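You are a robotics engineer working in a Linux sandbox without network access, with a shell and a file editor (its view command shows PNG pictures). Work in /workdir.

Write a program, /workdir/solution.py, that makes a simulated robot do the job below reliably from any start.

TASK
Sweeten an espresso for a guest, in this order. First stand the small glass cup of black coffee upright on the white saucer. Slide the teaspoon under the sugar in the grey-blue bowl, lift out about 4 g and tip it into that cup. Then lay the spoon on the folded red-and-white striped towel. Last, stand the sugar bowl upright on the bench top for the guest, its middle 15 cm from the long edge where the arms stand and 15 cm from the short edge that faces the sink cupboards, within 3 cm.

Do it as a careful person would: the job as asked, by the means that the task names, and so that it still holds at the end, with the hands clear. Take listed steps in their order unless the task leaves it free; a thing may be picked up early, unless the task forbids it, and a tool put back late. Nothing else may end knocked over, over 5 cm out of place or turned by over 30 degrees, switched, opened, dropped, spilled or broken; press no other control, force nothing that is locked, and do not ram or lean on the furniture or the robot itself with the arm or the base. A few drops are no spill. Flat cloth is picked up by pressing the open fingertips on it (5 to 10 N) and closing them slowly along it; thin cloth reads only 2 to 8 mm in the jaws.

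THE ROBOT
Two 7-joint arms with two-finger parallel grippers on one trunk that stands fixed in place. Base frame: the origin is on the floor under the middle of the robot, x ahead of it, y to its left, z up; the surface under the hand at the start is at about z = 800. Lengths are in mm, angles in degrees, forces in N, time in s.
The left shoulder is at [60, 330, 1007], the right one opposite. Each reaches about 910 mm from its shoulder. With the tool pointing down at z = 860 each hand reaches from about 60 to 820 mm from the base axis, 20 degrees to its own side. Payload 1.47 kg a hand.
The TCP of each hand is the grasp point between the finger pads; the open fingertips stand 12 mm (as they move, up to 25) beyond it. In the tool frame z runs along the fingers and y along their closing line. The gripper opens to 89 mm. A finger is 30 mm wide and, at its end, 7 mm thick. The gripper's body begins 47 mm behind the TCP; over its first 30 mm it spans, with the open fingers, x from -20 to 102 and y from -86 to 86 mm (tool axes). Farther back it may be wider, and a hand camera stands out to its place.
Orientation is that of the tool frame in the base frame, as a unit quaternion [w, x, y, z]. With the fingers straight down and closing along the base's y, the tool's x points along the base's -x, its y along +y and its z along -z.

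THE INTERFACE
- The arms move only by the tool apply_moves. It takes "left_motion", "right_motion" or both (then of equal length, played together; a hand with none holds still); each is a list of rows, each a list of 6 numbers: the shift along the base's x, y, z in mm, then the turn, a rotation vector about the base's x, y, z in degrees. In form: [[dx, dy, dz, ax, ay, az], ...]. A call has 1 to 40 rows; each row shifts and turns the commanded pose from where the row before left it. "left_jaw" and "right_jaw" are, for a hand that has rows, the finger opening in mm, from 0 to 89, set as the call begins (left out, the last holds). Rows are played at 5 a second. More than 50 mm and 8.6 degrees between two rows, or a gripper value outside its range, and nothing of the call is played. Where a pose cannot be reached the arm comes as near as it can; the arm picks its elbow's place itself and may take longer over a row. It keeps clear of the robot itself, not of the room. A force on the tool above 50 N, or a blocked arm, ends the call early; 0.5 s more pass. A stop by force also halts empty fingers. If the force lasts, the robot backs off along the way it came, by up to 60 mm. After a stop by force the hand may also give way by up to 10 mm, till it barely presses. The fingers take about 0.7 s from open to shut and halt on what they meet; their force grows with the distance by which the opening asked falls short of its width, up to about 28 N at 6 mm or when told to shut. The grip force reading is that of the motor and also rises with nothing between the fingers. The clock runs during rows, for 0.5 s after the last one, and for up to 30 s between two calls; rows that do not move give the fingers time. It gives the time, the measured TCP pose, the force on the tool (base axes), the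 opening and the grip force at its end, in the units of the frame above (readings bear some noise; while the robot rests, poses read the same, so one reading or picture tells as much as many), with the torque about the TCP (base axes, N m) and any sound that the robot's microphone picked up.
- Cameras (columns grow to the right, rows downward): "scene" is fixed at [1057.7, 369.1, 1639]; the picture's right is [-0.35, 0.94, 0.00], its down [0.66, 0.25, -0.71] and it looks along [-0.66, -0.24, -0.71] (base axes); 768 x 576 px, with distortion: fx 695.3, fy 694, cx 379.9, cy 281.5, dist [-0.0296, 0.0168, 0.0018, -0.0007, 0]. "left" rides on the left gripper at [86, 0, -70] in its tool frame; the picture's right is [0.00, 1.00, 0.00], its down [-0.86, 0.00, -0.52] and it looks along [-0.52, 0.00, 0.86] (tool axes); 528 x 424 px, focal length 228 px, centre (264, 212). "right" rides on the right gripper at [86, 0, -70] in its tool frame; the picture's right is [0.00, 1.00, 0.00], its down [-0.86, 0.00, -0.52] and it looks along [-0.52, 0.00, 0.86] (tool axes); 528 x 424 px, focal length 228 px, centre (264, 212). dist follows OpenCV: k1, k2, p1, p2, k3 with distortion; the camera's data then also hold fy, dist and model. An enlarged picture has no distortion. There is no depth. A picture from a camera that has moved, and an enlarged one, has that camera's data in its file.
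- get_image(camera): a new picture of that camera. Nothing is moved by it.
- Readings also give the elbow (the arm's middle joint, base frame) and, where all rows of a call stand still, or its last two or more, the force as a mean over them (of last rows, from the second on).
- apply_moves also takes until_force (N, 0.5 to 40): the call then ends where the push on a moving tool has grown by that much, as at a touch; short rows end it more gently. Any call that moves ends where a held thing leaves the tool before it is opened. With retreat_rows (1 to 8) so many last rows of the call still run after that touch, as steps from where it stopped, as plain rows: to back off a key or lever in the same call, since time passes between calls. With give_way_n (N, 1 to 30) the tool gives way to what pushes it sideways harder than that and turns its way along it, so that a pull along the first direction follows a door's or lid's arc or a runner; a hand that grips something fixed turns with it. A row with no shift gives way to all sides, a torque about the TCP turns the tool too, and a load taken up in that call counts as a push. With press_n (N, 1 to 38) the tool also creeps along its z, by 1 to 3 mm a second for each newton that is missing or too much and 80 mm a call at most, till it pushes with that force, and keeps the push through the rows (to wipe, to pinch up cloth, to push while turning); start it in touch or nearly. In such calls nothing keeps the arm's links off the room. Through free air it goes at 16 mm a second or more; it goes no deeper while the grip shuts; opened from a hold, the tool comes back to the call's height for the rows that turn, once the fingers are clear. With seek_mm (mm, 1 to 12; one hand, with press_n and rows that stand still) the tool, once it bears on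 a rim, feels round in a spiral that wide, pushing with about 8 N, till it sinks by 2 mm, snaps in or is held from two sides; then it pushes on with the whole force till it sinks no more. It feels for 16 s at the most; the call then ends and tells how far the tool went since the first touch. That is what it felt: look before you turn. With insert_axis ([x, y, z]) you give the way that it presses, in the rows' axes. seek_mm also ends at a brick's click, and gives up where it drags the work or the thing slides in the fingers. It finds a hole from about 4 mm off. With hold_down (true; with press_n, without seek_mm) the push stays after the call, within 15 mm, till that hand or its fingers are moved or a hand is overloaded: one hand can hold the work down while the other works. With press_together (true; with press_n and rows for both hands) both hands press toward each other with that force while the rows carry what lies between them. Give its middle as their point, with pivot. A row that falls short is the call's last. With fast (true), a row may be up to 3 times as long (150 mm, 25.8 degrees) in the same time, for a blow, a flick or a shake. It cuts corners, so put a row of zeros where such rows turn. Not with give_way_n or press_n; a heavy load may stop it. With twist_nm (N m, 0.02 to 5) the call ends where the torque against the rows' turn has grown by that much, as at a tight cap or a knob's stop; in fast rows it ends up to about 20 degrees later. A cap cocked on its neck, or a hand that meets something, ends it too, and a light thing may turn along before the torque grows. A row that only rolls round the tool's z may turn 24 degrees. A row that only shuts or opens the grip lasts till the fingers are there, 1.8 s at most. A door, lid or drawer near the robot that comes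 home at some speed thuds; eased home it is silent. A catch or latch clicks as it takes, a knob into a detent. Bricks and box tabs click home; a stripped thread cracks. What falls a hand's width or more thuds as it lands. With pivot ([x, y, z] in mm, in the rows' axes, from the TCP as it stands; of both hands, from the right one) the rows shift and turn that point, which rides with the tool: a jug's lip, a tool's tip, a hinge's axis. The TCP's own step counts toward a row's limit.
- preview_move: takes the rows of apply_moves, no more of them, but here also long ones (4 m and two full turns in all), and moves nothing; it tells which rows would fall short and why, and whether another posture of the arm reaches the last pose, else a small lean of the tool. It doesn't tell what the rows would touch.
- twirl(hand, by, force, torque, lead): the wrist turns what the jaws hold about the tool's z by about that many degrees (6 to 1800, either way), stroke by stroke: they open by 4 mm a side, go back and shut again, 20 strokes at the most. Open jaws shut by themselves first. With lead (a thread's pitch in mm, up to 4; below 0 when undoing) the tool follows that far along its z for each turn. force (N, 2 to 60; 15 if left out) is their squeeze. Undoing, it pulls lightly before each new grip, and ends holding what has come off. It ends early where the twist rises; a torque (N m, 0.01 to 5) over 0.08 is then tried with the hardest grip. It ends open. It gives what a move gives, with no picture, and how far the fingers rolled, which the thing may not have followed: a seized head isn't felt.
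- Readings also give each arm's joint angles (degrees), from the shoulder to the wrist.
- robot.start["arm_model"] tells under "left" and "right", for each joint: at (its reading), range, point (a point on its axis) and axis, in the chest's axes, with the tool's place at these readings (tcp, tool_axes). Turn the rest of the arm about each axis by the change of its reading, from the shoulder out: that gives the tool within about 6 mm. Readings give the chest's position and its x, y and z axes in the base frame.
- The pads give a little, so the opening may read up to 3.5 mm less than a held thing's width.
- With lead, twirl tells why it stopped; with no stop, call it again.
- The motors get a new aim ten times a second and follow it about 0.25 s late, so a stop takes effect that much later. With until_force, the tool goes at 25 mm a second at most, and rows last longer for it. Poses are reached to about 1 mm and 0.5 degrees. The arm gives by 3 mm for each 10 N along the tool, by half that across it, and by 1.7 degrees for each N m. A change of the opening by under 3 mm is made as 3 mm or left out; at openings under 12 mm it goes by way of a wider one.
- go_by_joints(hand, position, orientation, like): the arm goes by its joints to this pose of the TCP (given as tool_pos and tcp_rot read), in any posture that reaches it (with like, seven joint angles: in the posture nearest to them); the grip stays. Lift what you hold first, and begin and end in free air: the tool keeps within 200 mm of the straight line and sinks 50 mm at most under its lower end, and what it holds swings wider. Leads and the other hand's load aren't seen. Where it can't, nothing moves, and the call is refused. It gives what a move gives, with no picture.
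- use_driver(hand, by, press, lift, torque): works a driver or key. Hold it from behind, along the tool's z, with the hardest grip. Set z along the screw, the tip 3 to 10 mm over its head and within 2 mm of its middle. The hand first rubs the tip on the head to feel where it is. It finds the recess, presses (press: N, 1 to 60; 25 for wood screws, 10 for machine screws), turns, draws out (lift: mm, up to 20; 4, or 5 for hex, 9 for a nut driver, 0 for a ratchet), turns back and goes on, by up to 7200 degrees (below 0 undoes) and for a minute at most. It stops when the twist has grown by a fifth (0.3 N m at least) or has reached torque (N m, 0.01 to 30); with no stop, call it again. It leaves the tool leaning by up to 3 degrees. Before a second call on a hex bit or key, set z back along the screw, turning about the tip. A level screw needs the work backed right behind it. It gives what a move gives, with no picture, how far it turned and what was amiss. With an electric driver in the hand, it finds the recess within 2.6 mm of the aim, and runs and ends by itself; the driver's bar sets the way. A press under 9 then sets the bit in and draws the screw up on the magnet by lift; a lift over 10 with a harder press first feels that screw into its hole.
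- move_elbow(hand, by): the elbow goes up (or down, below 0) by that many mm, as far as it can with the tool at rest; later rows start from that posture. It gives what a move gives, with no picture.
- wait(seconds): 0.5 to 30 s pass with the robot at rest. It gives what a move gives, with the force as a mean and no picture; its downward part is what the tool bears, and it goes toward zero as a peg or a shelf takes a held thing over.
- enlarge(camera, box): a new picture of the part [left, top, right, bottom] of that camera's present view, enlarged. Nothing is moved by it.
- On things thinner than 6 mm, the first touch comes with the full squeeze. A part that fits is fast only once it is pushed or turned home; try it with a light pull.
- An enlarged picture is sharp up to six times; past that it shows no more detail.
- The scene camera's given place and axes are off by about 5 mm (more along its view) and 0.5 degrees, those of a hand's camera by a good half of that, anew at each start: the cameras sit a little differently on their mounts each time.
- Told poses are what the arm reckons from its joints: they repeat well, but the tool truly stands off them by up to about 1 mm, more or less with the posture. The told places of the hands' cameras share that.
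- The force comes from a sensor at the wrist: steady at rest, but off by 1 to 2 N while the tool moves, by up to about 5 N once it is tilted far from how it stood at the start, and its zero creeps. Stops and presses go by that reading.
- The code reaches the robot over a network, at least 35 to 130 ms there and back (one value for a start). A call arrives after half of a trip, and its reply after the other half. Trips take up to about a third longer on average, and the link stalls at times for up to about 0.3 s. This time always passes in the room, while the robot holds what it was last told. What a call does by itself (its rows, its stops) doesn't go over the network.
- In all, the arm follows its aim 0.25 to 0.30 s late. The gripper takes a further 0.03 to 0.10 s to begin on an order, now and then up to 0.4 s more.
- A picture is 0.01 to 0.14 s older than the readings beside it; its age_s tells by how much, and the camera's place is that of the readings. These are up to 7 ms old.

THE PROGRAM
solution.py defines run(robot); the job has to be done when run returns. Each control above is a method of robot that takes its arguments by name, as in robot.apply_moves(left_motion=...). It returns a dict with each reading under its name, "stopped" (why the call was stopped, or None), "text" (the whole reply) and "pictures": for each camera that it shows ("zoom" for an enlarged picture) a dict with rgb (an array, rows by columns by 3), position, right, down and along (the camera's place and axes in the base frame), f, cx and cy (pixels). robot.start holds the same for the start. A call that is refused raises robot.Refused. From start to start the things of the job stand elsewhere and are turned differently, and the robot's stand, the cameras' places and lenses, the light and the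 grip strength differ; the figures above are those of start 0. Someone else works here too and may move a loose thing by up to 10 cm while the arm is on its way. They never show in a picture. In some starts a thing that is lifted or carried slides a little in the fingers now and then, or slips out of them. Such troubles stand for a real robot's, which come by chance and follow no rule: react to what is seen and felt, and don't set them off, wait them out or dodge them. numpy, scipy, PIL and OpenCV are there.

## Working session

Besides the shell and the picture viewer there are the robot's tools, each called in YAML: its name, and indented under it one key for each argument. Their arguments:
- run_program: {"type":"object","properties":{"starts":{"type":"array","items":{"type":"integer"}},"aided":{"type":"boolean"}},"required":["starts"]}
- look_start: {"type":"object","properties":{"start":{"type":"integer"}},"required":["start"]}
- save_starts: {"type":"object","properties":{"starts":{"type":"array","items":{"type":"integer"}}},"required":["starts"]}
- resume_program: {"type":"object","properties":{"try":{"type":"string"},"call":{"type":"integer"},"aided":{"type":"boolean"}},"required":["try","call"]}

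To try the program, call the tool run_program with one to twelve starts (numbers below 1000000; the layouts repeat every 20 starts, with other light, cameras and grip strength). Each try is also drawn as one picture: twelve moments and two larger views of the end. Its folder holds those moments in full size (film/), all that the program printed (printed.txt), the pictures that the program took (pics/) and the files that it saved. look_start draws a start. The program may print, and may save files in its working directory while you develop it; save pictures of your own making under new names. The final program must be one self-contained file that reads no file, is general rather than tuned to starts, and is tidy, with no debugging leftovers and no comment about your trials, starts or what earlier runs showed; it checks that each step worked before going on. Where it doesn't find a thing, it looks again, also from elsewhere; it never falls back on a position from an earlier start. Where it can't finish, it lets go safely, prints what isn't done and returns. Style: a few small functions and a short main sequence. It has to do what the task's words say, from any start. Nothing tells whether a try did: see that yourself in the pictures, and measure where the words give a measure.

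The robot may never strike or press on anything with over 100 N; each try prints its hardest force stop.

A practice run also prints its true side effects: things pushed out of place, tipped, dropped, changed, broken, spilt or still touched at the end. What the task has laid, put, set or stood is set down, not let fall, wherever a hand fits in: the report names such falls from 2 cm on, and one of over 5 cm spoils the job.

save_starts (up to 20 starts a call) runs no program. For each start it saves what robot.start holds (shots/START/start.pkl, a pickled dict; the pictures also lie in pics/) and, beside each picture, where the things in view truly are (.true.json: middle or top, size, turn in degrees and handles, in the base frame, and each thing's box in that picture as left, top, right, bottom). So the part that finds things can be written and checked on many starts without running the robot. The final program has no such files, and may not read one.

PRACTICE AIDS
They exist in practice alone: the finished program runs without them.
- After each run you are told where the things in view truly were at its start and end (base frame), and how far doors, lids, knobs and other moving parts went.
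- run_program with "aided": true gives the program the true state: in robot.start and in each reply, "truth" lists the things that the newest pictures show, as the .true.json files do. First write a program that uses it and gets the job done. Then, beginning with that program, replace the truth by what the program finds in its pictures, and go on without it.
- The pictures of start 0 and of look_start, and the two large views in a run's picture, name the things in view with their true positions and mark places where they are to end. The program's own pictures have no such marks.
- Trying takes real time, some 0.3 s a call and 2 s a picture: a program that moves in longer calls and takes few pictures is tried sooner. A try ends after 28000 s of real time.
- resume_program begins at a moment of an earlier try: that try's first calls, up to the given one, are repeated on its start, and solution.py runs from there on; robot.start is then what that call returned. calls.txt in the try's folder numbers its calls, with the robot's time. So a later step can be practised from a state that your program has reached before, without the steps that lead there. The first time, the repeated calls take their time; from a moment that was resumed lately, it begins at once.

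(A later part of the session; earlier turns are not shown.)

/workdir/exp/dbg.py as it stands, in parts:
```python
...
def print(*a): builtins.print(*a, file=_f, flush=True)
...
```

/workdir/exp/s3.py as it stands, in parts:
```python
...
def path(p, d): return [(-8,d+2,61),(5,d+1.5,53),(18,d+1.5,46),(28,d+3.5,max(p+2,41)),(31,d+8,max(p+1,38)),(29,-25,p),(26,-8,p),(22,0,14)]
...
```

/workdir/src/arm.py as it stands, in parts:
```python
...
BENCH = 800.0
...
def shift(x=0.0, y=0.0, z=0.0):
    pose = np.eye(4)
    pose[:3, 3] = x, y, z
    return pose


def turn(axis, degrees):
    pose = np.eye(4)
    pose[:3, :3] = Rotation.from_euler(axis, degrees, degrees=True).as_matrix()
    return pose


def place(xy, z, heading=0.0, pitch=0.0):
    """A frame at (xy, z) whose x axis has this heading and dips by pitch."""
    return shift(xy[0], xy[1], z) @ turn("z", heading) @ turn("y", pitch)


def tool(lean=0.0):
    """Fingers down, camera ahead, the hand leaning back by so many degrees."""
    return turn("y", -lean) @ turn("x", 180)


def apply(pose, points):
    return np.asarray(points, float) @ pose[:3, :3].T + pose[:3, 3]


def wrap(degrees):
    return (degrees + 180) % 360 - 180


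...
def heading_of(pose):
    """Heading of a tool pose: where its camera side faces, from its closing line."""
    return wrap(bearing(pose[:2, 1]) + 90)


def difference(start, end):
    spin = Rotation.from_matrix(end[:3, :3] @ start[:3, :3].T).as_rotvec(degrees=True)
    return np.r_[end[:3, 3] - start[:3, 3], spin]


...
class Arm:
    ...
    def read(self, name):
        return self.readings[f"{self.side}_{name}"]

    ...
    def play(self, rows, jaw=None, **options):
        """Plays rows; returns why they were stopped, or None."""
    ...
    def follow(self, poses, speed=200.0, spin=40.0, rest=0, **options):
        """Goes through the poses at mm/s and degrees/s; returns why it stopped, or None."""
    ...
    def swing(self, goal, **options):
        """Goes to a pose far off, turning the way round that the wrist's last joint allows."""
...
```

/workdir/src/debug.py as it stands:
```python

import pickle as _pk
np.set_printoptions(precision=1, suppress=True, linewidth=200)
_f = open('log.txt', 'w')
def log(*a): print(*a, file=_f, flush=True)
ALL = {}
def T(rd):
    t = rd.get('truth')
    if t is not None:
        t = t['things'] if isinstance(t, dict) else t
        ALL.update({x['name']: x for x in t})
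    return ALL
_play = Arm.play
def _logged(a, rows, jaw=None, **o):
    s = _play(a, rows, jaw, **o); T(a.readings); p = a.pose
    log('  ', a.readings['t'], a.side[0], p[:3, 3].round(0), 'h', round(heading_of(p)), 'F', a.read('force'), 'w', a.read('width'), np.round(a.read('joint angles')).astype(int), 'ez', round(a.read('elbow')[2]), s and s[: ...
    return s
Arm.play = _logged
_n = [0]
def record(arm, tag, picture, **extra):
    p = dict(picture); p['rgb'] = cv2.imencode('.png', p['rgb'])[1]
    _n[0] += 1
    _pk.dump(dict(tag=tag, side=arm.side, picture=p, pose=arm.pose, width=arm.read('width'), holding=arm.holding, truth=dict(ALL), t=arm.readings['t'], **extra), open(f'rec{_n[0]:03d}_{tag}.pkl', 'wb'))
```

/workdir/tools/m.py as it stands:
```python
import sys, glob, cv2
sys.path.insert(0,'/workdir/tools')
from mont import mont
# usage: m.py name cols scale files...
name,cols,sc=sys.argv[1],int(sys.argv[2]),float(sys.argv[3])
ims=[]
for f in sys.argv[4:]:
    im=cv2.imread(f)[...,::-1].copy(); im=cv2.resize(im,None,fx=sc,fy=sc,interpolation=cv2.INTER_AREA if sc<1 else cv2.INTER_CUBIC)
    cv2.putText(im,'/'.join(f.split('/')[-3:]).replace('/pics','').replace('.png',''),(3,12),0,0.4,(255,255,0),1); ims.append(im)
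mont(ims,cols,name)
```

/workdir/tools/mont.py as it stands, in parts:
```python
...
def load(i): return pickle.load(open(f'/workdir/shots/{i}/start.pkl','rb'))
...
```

resume_program:
  try: "017_start100"
  call: 46
  aided: true

```text
start 100: the program ran to its end; ended at 64 s after 14 calls; force stops 0; side effects: none; picture: runs/018_start100/film.png
truly, at the start (base frame, mm): small glass cup middle [565.0, 483.0, 838.0], turned 179.0 degrees; saucer middle [457.0, 331.0, 810.0], turned 73.0 degrees; teaspoon middle [334.0, -188.0, 807.0], turned -165.0 degrees; sugar bowl middle [400.0, -50.0, 883.0], turned -90.0 degrees; folded tea towel middle [604.0, -31.0, 808.0], turned -61.0 degrees; coffee bench front top [420.0, 520.0, 800.0], turned -90.0 degrees; sugar box middle [400.0, -50.0, 827.0], turned -90.0 degrees; milk spout middle [832.0, 232.0, 979.0], turned to 0.0 degrees (shut 0.0, open 75.0); froth dial middle [842.0, 186.0, 1029.0], turned to 60.0 degrees (shut -60.0, open 60.0); milk container lid middle [851.0, 179.0, 951.0], turned -98.0 degrees
truly, at the end (base frame, mm): small glass cup middle [453.0, 343.0, 844.0], turned 106.0 degrees; saucer middle [457.0, 331.0, 810.0], turned 73.0 degrees; teaspoon middle [359.0, -269.0, 807.0], turned 104.0 degrees; sugar bowl middle [400.0, -50.0, 883.0], turned -90.0 degrees; folded tea towel middle [604.0, -31.0, 808.0], turned -61.0 degrees; coffee bench front top [420.0, 520.0, 800.0], turned -90.0 degrees; sugar box middle [400.0, -50.0, 827.0], turned -90.0 degrees; double-wall glass mug middle [807.0, 463.0, 852.0], turned -6.0 degrees; milk spout middle [832.0, 232.0, 979.0], turned to 0.0 degrees (shut 0.0, open 75.0); froth dial middle [842.0, 186.0, 1029.0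], turned to 60.0 degrees (shut -60.0, open 60.0); used vanilla coffee capsule middle [617.0, 687.0, 814.0], turned -86.0 degrees; milk container lid middle [851.0, 179.0, 951.0], turned -98.0 degrees; double-wall glass mug middle [855.0, 273.0, 877.0], turned 136.0 degrees; clear milk container middle [852.0, 179.0, 924.0], turned -98.0 degrees; frother button middle [874.0, 412.0, 866.0], slid to -0.0 (shut 0.0, open 2.0); black drip tray middle [866.0, 261.0, 815.0], turned -98.0 degrees
truly, parts that move: milk spout turns from 0 (shut) to 75 (open) degrees: 0 at the start, 0 to 0 on the way, 0 at the end; froth dial turns from -60 (shut) to 60 (open) degrees: 60 at the start, 60 to 60 on the way, 60 at the end; latte machine capsule lid turns from 0 (shut) to 85 (open) degrees: -0 at the start, -0 to -0 on the way, -0 at the end; frother button slides from 0 (shut) to 2 (open) mm: -0 at the start, -0 to -0 on the way, -0 at the end
```

```bash
cd /workdir; cat runs/018_start100/log.txt; python tools/m.py z3 4 0.7 $(ls runs/018_start100/pics/*_zoom.png | tail -8)
```

```text
still 54.3 [ 1.4  0.1 17.8] yaw -2 tilt 9 [823.0, 842.0] w 6.8 grip 27.5
still 55.9 [ 1.4  0.1 17.8] yaw -2 tilt 9 [823.0, 842.0] w 6.8 grip 26.6
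still 57.3 [ 1.4  0.1 17.8] yaw -2 tilt 9 [823.0, 842.0] w 6.8 grip 27.2
still 58.8 [ 1.4  0.1 17.8] yaw -2 tilt 9 [822.0, 842.0] w 6.8 grip 27.5
turn None 60.1 [ 1.4  0.6 17.6] yaw -2 tilt 9 [822.0, 842.0] w 6.8 grip 26.9
turn None 61.3 [ 0.7  0.3 17.4] yaw -2 tilt 9 [823.0, 843.0] w 6.8 grip 27.1
turn None 62.5 [ 1.7  0.9 17.2] yaw -2 tilt 9 [823.0, 842.0] w 6.8 grip 27.0
turn stopped in row 3 (right hand): the held thing left the tool; the commanded pose is now the measured one 64.0 [-3.4  6.  43.1] yaw 4 tilt 18 [796.0, 819.0] w 0.0 grip 22.7
```

View /workdir/view/z3.png

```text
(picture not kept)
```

```bash
cd /workdir; sed -n 61,66p runs/017_start100/log.txt | cut -c1-170; cat > exp/d2.py <<'EOF'
def inhand(a, tag):
    t = T(a.readings)['teaspoon']; p = a.pose
    return '%s %s y%d t%d w%.1f' % (a.readings['t'], apply(np.linalg.inv(p), t['centre']), round(wrap(t['yaw'] - heading_of(p))), t['tilt'], a.read('width'))
def run(robot):
    rd = dict(robot.start); R = Arm(robot, 'right', rd); Arm.play = _play
    R.follow([R.aim])
    for u in (7, 45, 0, 7, -12, 45, 0, 7):
        R.play([np.zeros(6)] * 2, jaw=45 if u > 30 else 22); R.follow([shift(z=30) @ R.aim], rest=10)
        t = T(rd)['teaspoon']; g = place(t['centre'], BENCH, t['yaw']) @ shift(u, 0, 25.5) @ tool()
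        R.swing(shift(z=30) @ g); R.follow([shift(z=4) @ g]); R.follow([shift(z=-5) @ g], speed=10, until_force=3); R.follow([shift(z=0.5) @ R.aim])
        R.play([np.zeros(6)] * 2, jaw=0); R.follow([shift(z=12) @ R.aim], speed=50)
        log('u', u, inhand(R, '')); last = None
        for k in range(10):
            j7 = R.read('joint angles')[6]
            if k == 0: sign = 1 if j7 < 0 else -1
            if abs(j7) > 130 and j7 * sign > 0: sign = -sign
            s = R.follow([R.aim @ turn('z', 40 * sign)]); log('    ', inhand(R, ''), 'LOST' if s else '')
            if R.read('width') < 1: break
        else: R.follow([shift(z=-20) @ R.aim], speed=10, until_force=3)
EOF
cat src/arm.py src/debug.py exp/d2.py > solution.py
```

```text
   102.8 r [ 431. -280.  856.] h -90 F [0.0, 0.0, 0.1] w 6.8 [ -1  -8   8 146   2  42  96] ez 1304 
   104.2 r [ 430. -292.  883.] h -90 F [0.0, -0.9, -0.3] w 0.0 [ -2  -9  -5 143  31  53  64] ez 1305 
TROUBLE the spoon slipped out of the right hand
   104.7 l [455. 334. 999.] h -56 F [-0.5, 0.0, 0.1] w 40.0 [-23 -24   6 142  43  60 -95] ez 1296 stopped in row 1 (right hand): the held thing left the tool; the command
   105.6 l [455. 334. 999.] h -56 F [-0.5, -0.1, -0.1] w 40.0 [-23 -24   6 142  43  60 -95] ez 1296 
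   107.0 r [ 430. -292.  883.] h -90 F [0.1, -0.9, -0.2] w 40.0 [ -2  -9  -5 143  30  53  64] ez 1305 
```

resume_program:
  try: "017_start100"
  call: 44
  aided: true

```text
start 100: the program crashed; ended at 186 s after 91 calls; force stops 0; side effects: teaspoon tipped; teaspoon on the floor; teaspoon was dropped, not set down; picture: runs/019_start100/film.png
truly, at the start (base frame, mm): small glass cup middle [565.0, 483.0, 838.0], turned 179.0 degrees; saucer middle [457.0, 331.0, 810.0], turned 73.0 degrees; teaspoon middle [334.0, -188.0, 807.0], turned -165.0 degrees; sugar bowl middle [400.0, -50.0, 883.0], turned -90.0 degrees; folded tea towel middle [604.0, -31.0, 808.0], turned -61.0 degrees; coffee bench front top [420.0, 520.0, 800.0], turned -90.0 degrees; sugar box middle [400.0, -50.0, 827.0], turned -90.0 degrees; milk spout middle [832.0, 232.0, 979.0], turned to 0.0 degrees (shut 0.0, open 75.0); froth dial middle [842.0, 186.0, 1029.0], turned to 60.0 degrees (shut -60.0, open 60.0); milk container lid middle [851.0, 179.0, 951.0], turned -98.0 degrees
truly, at the end (base frame, mm): small glass cup middle [453.0, 343.0, 844.0], turned 106.0 degrees; saucer middle [457.0, 331.0, 810.0], turned 73.0 degrees; teaspoon middle [58.0, -334.0, 8.0], turned -64.0 degrees; sugar bowl middle [427.0, -29.0, 883.0], turned -78.0 degrees; folded tea towel middle [604.0, -31.0, 808.0], turned -61.0 degrees; coffee bench front top [420.0, 520.0, 800.0], turned -90.0 degrees; sugar box middle [428.0, -29.0, 827.0], turned -77.0 degrees; double-wall glass mug middle [807.0, 463.0, 852.0], turned -6.0 degrees; milk spout middle [832.0, 232.0, 979.0], turned to 0.0 degrees (shut 0.0, open 75.0); froth dial middle [842.0, 186.0, 1029.0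], turned to 60.0 degrees (shut -60.0, open 60.0); used vanilla coffee capsule middle [617.0, 687.0, 814.0], turned -86.0 degrees; milk container lid middle [851.0, 179.0, 951.0], turned -98.0 degrees; double-wall glass mug middle [855.0, 273.0, 877.0], turned 136.0 degrees; clear milk container middle [852.0, 179.0, 924.0], turned -98.0 degrees; frother button middle [874.0, 412.0, 866.0], slid to -0.0 (shut 0.0, open 2.0); black drip tray middle [866.0, 261.0, 815.0], turned -98.0 degrees
truly, parts that move: milk spout turns from 0 (shut) to 75 (open) degrees: 0 at the start, 0 to 0 on the way, 0 at the end; froth dial turns from -60 (shut) to 60 (open) degrees: 60 at the start, 60 to 60 on the way, 60 at the end; latte machine capsule lid turns from 0 (shut) to 85 (open) degrees: -0 at the start, -0 to -0 on the way, -0 at the end; frother button slides from 0 (shut) to 2 (open) mm: -0 at the start, -0 to -0 on the way, -0 at the end
Traceback (most recent call last):
  File "solution.py", line 216, in run
    R.swing(shift(z=30) @ g); R.follow([shift(z=4) @ g]); R.follow([shift(z=-5) @ g], speed=10, until_force=3); R.follow([shift(z=0.5) @ R.aim])
    ~~~~~~~^^^^^^^^^^^^^^^^^
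  File "solution.py", line 149, in swing
    self.move(*way, **options)
    ~~~~~~~~~^^^^^^^^^^^^^^^^^
  File "solution.py", line 125, in move
    raise Trouble(f"the {self.side} hand did not get where it was sent")
<run_path>.Trouble: the right hand did not get where it was sent
```

```bash
cd /workdir; cat $(ls -d runs/*_start100 | tail -1)/log.txt
```

```text
u 7 61.1 [-6.4  0.4 17.9] y-2 t9 w6.5
     62.7 [-6.8  0.8 17.4] y-2 t9 w6.5 
     64.3 [-6.6  1.2 18. ] y-2 t9 w6.5 
     65.9 [-7.   8.1 30.7] y22 t18 w0.0 
u 45 76.9 [-45.3   0.1  17.8] y0 t18 w28.1
     78.5 [-45.   -0.2  17.5] y0 t18 w28.1 
     80.1 [-45.5  -0.8  17.1] y0 t18 w28.1 
     81.7 [-45.4  -0.8  17.5] y0 t18 w28.1 
     83.3 [-46.7   3.4  21.7] y0 t75 w7.5 
     84.9 [-46.7   3.8  21.5] y2 t76 w7.5 
     86.5 [-47.    3.6  22. ] y1 t76 w7.5 
     88.1 [-46.7   2.6  20.9] y1 t76 w7.5 
     89.7 [-46.7   3.3  21.7] y1 t76 w7.5 
     91.3 [-46.6   3.2  21.4] y1 t76 w7.5 
     92.9 [-46.6   3.6  21.3] y1 t76 w7.5 
u 0 104.7 [ 0.3  0.2 21.1] y-1 t5 w6.8
     106.4 [-0.1  0.1 20.5] y-1 t5 w6.8 
     108.0 [-0.2 -0.1 21.2] y-1 t5 w6.8 
     109.6 [-0.2  0.4 20.4] y-1 t5 w6.8 
     111.2 [ 0.1  0.  21.3] y-1 t5 w6.8 
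     112.8 [ 0.2  0.1 20.9] y0 t5 w6.8 
     114.4 [-0.2  0.2 21.3] y0 t5 w6.8 
     116.0 [ 0.1  0.3 21. ] y0 t5 w6.8 
     117.6 [ 0.3 -0.1 21.5] y-1 t5 w6.8 
     119.2 [-0.1 -0.5 20.8] y-1 t5 w6.8 
     120.8 [-0.2  0.  21.1] y-1 t5 w6.8 
u 7 133.1 [-6.9 -0.8 17.9] y0 t3 w6.5
     134.7 [-7.  -0.7 18.4] y0 t3 w6.5 
     136.3 [-7.2 -0.4 18.2] y0 t3 w6.5 
     137.9 [-7.   0.4 18. ] y0 t3 w6.5 
     139.5 [-7.  -0.3 18.4] y0 t3 w6.5 
     141.1 [-7.9 -0.1 18.6] y0 t3 w6.5 
     142.7 [-7.5  0.2 18.5] y0 t3 w6.5 
     144.3 [-6.9  0.2 17.9] y0 t3 w6.5 
     145.9 [-7.   0.6 18.6] y0 t3 w6.5 
     147.5 [-6.7 -0.  18.1] y0 t3 w6.5 
     149.1 [-7.4 -0.3 18.2] y0 t3 w6.5 
u -12 161.7 [11.1 -0.  21.6] y-2 t9 w6.8
     163.3 [11.2  1.  22.3] y-2 t7 w6.8 
     164.9 [10.9  0.9 21.5] y-2 t7 w6.8 
     166.5 [11.   0.8 22.1] y-2 t7 w6.8 
     168.1 [10.2  0.2 22.3] y-2 t7 w6.8 
     169.7 [10.9  0.8 22.3] y-3 t7 w6.8 
     171.3 [10.6  1.1 22. ] y-2 t7 w6.8 
     172.9 [10.5  1.3 21.7] y-2 t7 w6.8 
     174.5 [11.1  0.  21.9] y-2 t7 w6.8 
     176.1 [11.6  0.2 21.3] y-2 t7 w6.8 
     177.7 [10.7 -0.6 22. ] y-2 t6 w6.8 
```

```bash
cd /workdir; cat > tools/kin.py <<'EOF'
import sys, pickle, numpy as np
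sys.path.insert(0,'/workdir/src')
from arm import *
np.set_printoptions(precision=1,suppress=True,linewidth=200)
S=pickle.load(open('/workdir/shots/0/start.pkl','rb')); AM=S['arm_model']
CH=shift(0,0,1007)
class Kin:
    def __init__(s,side):
        m=AM[side]; s.side=side; J=m['joints']
        s.at=np.array([j['at'] for j in J]); s.rng=np.array([j['range'] for j in J],float)
        s.p=np.array([j['point'] for j in J],float); s.a=np.array([j['axis'] for j in J],float); s.a/=np.linalg.norm(s.a,axis=1)[:,None]
        s.T=shift(*m['tcp']); s.T[:3,:3]=np.array(m['tool_axes']).T
    def fk(s,q):
        M=CH.copy(); P=[];A=[]
        for k in range(7):
            P.append(apply(M,s.p[k])); A.append(M[:3,:3]@s.a[k])
            R=np.eye(4); R[:3,:3]=Rotation.from_rotvec(s.a[k]*(q[k]-s.at[k]),degrees=True).as_matrix(); R[:3,3]=s.p[k]-R[:3,:3]@s.p[k]; M=M@R
        T=M@s.T; P=np.array(P);A=np.array(A)
        return T,np.r_[np.cross(A,T[:3,3]-P).T,A.T*250],P
    def sv(s,q): return np.linalg.svd(s.fk(q)[1])[1][-1]
    def ik(s,q,goal,n=30):
        q=np.array(q,float)
        for _ in range(n):
            T,J,_=s.fk(q); e=difference(T,goal); e[3:]=np.radians(e[3:])*250
            if np.linalg.norm(e)<.05: break
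            q=np.clip(q+np.degrees(J.T@np.linalg.solve(J@J.T+25*np.eye(6),e*min(1,15/np.linalg.norm(e)))),s.rng[:,0],s.rng[:,1])
        return q,np.linalg.norm(e)
if __name__=='__main__':
    print(list(AM['left'].keys()))
    K=Kin('left'); print(K.rng.T, K.fk(K.at)[0][:3,3], S['left_tool_pos'])
    for tag,q in [('BAD',[15,-3,16,152,18,-4,-14]),('BAD',[15,-1,7,149,3,-3,-3]),('BAD?',[-92,16,117,153,22,2,-49]),('ok',[1,14,-8,130,-1,1,4]),('ok',[2,11,-9,130,-2,5,5]),('ok',[38,-5,-18,167,6,-18,-5]),('ok',[17,-18,4,166,16,-2,-12]),('ok',[49,-1,-10,116,6,68,-42]),('ok',[14,37,-1,99,-4,9,6]),('ok',[15,35,42,108,14,15,-56]),('ok',[17,-24,-14,139,0,34,-11]),('ok',[-39,-16,19,149,43,66,-133])]:
        print(tag,q,round(K.sv(q),1),K.fk(q)[0][:3,3])
EOF
python tools/kin.py; python - <<'EOF'
import pickle
S=pickle.load(open('/workdir/shots/0/start.pkl','rb')); print(str(S['arm_model']['left'])[:900])
EOF
```

```text
['at', 'range', 'point', 'axis', 'slides', 'tcp', 'tool_axes']
{'at': [-86.75, -23.84, 66.41, 108.3, 21.94, 82.33, 154.62], 'range': [[-175.0, 175.0], [-116.0, 118.0], [-175.0, 175.0], [-3.0, 181.0], [-175.0, 175.0], [-95.0, 178.0], [-175.0, 175.0]], 'point': [[60.0, 330.0, 0.0], [60.0, 330.0, 0.0], [53.3, 211.8, 268.0], [102.4, 228.2, 276.5], [430.2, 351.5, 302.0], [430.2, 351.5, 302.0], [498.9, 384.0, 205.0]], 'axis': [[0.0, 0.0, -1.0], [-0.9984, 0.0567, 0.0], [0.0229, 0.4036, -0.9147], [-0.352, 0.8596, 0.3704], [-0.8956, -0.4244, 0.1336], [-0.4282, 0.9037, 0.0002], [0.0002, -0.0002, 1.0]], 'slides': [False, False, False, False, False, False, False], 'tcp': [498.9, 384.1, 55.2], 'tool_axes': [[-1.0, 0.0005, 0.0002], [0.0005, 1.0, 0.0002], [-0.0002, 0.0002, -1.0]]}Traceback (most recent call last):
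  File "/workdir/tools/kin.py", line 30, in <module>
    K=Kin('left'); print(K.rng.T, K.fk(K.at)[0][:3,3], S['left_tool_pos'])
  File "/workdir/tools/kin.py", line 9, in __init__
    m=AM[side]; s.side=side; J=m['joints']
                               ~^^^^^^^^^^
KeyError: 'joints'
```

```bash
cd /workdir && ls -la . src tools && cat src/arm.py
```

```text
.:
total 52
drwxr-xr-x 10 agent agent 4096 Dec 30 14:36 .
drwxr-xr-x 22 root  root  4096 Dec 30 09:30 ..
drwxr-xr-x  2 agent agent 4096 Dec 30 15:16 exp
drwxr-xr-x  2 agent agent 4096 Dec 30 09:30 pics
drwxr-xr-x 32 agent agent 4096 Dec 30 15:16 runs
drwxr-xr-x 22 agent agent 4096 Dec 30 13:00 shots
-rw-r--r--  1 agent agent 9357 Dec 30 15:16 solution.py
drwxr-xr-x  2 agent agent 4096 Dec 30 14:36 src
drwxr-xr-x  3 agent agent 4096 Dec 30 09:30 start0
drwxr-xr-x  2 agent agent 4096 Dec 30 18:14 tools
drwxr-xr-x  2 agent agent 4096 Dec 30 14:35 view

src:
total 40
drwxr-xr-x  2 agent agent  4096 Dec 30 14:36 .
drwxr-xr-x 10 agent agent  4096 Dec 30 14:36 ..
-rw-r--r--  1 agent agent  2235 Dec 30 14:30 aided.py
-rw-r--r--  1 agent agent  7045 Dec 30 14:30 arm.py
-rw-r--r--  1 agent agent  1294 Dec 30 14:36 benchpour.py
-rw-r--r--  1 agent agent  1048 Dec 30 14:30 debug.py
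-rw-r--r--  1 agent agent 11270 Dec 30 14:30 job.py

tools:
total 52
drwxr-xr-x  2 agent agent 4096 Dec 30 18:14 .
drwxr-xr-x 10 agent agent 4096 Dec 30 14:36 ..
-rw-r--r--  1 agent agent 1075 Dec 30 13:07 ana.py
-rw-r--r--  1 agent agent 3180 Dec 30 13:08 base.py
-rw-r--r--  1 agent agent  622 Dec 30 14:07 clear.py
-rw-r--r--  1 agent agent 5730 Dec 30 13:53 core.py
-rw-r--r--  1 agent agent  603 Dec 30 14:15 count.py
-rw-r--r--  1 agent agent 2015 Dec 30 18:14 kin.py
-rw-r--r--  1 agent agent  492 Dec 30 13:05 m.py
-rwxr-xr-x  1 agent agent   87 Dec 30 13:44 mk.sh
-rw-r--r--  1 agent agent 1310 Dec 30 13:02 mont.py
-rw-r--r--  1 agent agent  764 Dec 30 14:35 rec.py
"""Sweetens an espresso: cup onto the saucer, a spoon of sugar into it, spoon onto the towel, bowl to the guest."""
import cv2
import numpy as np
from scipy.spatial.transform import Rotation

BENCH = 800.0
SHOULDER = {"left": np.array([60.0, 330.0]), "right": np.array([60.0, -330.0])}


class Trouble(Exception):
    """A step that could not be completed."""


# ---------------------------------------------------------------- poses

def shift(x=0.0, y=0.0, z=0.0):
    pose = np.eye(4)
    pose[:3, 3] = x, y, z
    return pose


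def turn(axis, degrees):
    pose = np.eye(4)
    pose[:3, :3] = Rotation.from_euler(axis, degrees, degrees=True).as_matrix()
    return pose


def place(xy, z, heading=0.0, pitch=0.0):
    """A frame at (xy, z) whose x axis has this heading and dips by pitch."""
    return shift(xy[0], xy[1], z) @ turn("z", heading) @ turn("y", pitch)


def tool(lean=0.0):
    """Fingers down, camera ahead, the hand leaning back by so many degrees."""
    return turn("y", -lean) @ turn("x", 180)


def apply(pose, points):
    return np.asarray(points, float) @ pose[:3, :3].T + pose[:3, 3]


def wrap(degrees):
    return (degrees + 180) % 360 - 180


def bearing(vector):
    return np.degrees(np.arctan2(vector[1], vector[0]))


def unit(heading):
    return np.array([np.cos(np.radians(heading)), np.sin(np.radians(heading))])


def heading_of(pose):
    """Heading of a tool pose: where its camera side faces, from its closing line."""
    return wrap(bearing(pose[:2, 1]) + 90)


def difference(start, end):
    spin = Rotation.from_matrix(end[:3, :3] @ start[:3, :3].T).as_rotvec(degrees=True)
    return np.r_[end[:3, 3] - start[:3, 3], spin]


def within(start, end, millimetres, degrees):
    step = difference(start, end)
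    return np.linalg.norm(step[:3]) < millimetres and np.linalg.norm(step[3:]) < degrees


def advance(pose, step):
    out = pose.copy()
    out[:3, 3] += step[:3]
    out[:3, :3] = Rotation.from_rotvec(step[3:], degrees=True).as_matrix() @ pose[:3, :3]
    return out


# ---------------------------------------------------------------- arms

class Arm:
    def __init__(self, robot, side, readings):
        self.robot, self.side, self.readings = robot, side, readings
        self.aim = self.pose
        self.holding = None

    def read(self, name):
        return self.readings[f"{self.side}_{name}"]

    @property
    def pose(self):
        w, x, y, z = self.read("tcp_rot")
        pose = shift(*self.read("tool_pos"))
        pose[:3, :3] = Rotation.from_quat([x, y, z, w]).as_matrix()
        return pose

    def play(self, rows, jaw=None, **options):
        """Plays rows; returns why they were stopped, or None."""
        if jaw is not None:
            options[f"{self.side}_jaw"] = float(jaw)
        for first in range(0, len(rows), 40):
            options[f"{self.side}_motion"] = np.asarray(rows[first:first + 40], float).tolist()
            self.readings.update(self.robot.apply_moves(**options))
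            if self.readings["stopped"]:
                break
        return self.readings["stopped"]

    def follow(self, poses, speed=200.0, spin=40.0, rest=0, **options):
        """Goes through the poses at mm/s and degrees/s; returns why it stopped, or None."""
        rows, at = [], self.aim
        for pose in poses:
            step = difference(at, pose)
            seconds = max(np.linalg.norm(step[:3]) / speed, np.linalg.norm(step[3:]) / spin)
            count = max(1, int(np.ceil(5 * seconds - 0.05)))
            rows += [step / count] * count
            at = pose
        stopped = self.play(rows + [np.zeros(6)] * rest, **options)
        arrived = not stopped and within(at, self.pose, 2.5, 1.5)
        self.aim = advance(at, 0.4 * difference(at, self.pose)) if arrived else self.pose
        if self.holding and self.read("width") < 1.5:
            lost, self.holding = self.holding, None
            raise Trouble(f"the {lost} slipped out of the {self.side} hand")
        return stopped

    def move(self, *poses, **options):
        """Goes through free air and makes sure of arriving."""
        if self.follow(poses, **options) or not within(poses[-1], self.pose, 6, 4):
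            raise Trouble(f"the {self.side} hand did not get where it was sent")

    def lower(self, depth, force, speed=10.0):
        """Goes straight down; tells whether it met something."""
        return bool(self.follow([shift(z=-depth) @ self.aim], speed=speed, until_force=force))

    def rise(self, height, **options):
        self.move(shift(z=height) @ self.aim, **options)

    def swing(self, goal, **options):
        """Goes to a pose far off, turning the way round that the wrist's last joint allows."""
        start, shoulder = self.aim, SHOULDER[self.side]
        reach = [bearing(pose[:2, 3] - shoulder) for pose in (start, goal)]
        joint = self.read("joint angles")[6] * (1 if self.side == "left" else -1)
        wound = joint + wrap(heading_of(start) - reach[0] - joint)
        sweep = wrap(heading_of(goal) - reach[1]) + reach[1] - wound - reach[0]
        if within(start, goal, 30, 20):
            sweep = 0.0
        rest = difference(start, turn("z", -sweep) @ goal)
        way = []
        for part in np.linspace(0, 1, int(abs(sweep) / 30) + 2)[1:]:
            pose = turn("z", sweep * part) @ advance(start, rest * part)
            pose[:3, 3] = start[:3, 3] + part * (goal[:3, 3] - start[:3, 3])
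            way.append(pose)
        self.move(*way, **options)

    def take(self, thing, narrowest, widest):
        """Shuts the fingers on a thing of known width."""
        self.play([np.zeros(6)] * 2, jaw=0)
        if not narrowest < self.read("width") < widest:
            raise Trouble(f"the {self.side} hand did not get the {thing}")
        self.holding = thing

    def release(self, opening):
        self.holding = None
        self.play([np.zeros(6)] * 2, jaw=opening)

    def outward(self, xy, overhang):
        """A heading at xy that leaves the wrist, so far behind it, room beside the shoulder."""
        ray = np.asarray(xy) - SHOULDER[self.side]
        reach = np.linalg.norm(ray)
        aside = np.degrees(np.arccos(np.clip((reach ** 2 + overhang ** 2 - 340 ** 2) / (2 * reach * overhang), -1, 1)))
        return bearing(ray) + (aside if self.side == "right" else -aside)

    def picture(self):
        return self.robot.get_image(camera=self.side)["pictures"][self.side]

    def close_up(self, point, radius):
        """An enlarged picture of what lies within radius of a point."""
        ray = apply(np.linalg.inv(self.pose @ CAMERA @ turn("y", -31)), point)
        size, scale = np.array([528.0, 424.0]), 228.0 / max(ray[2], 1.0)
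        half = np.clip(scale * radius / size[1], 1 / 12, 0.5) * size
        middle = np.clip(size / 2 + scale * np.array([ray[1], -ray[0]]), half, size - half)
        box = [int(round(edge)) for edge in np.r_[middle - half, middle + half]]
        return self.robot.enlarge(camera=self.side, box=box)["pictures"]["zoom"]


CAMERA = shift(86, 0, -70)
```

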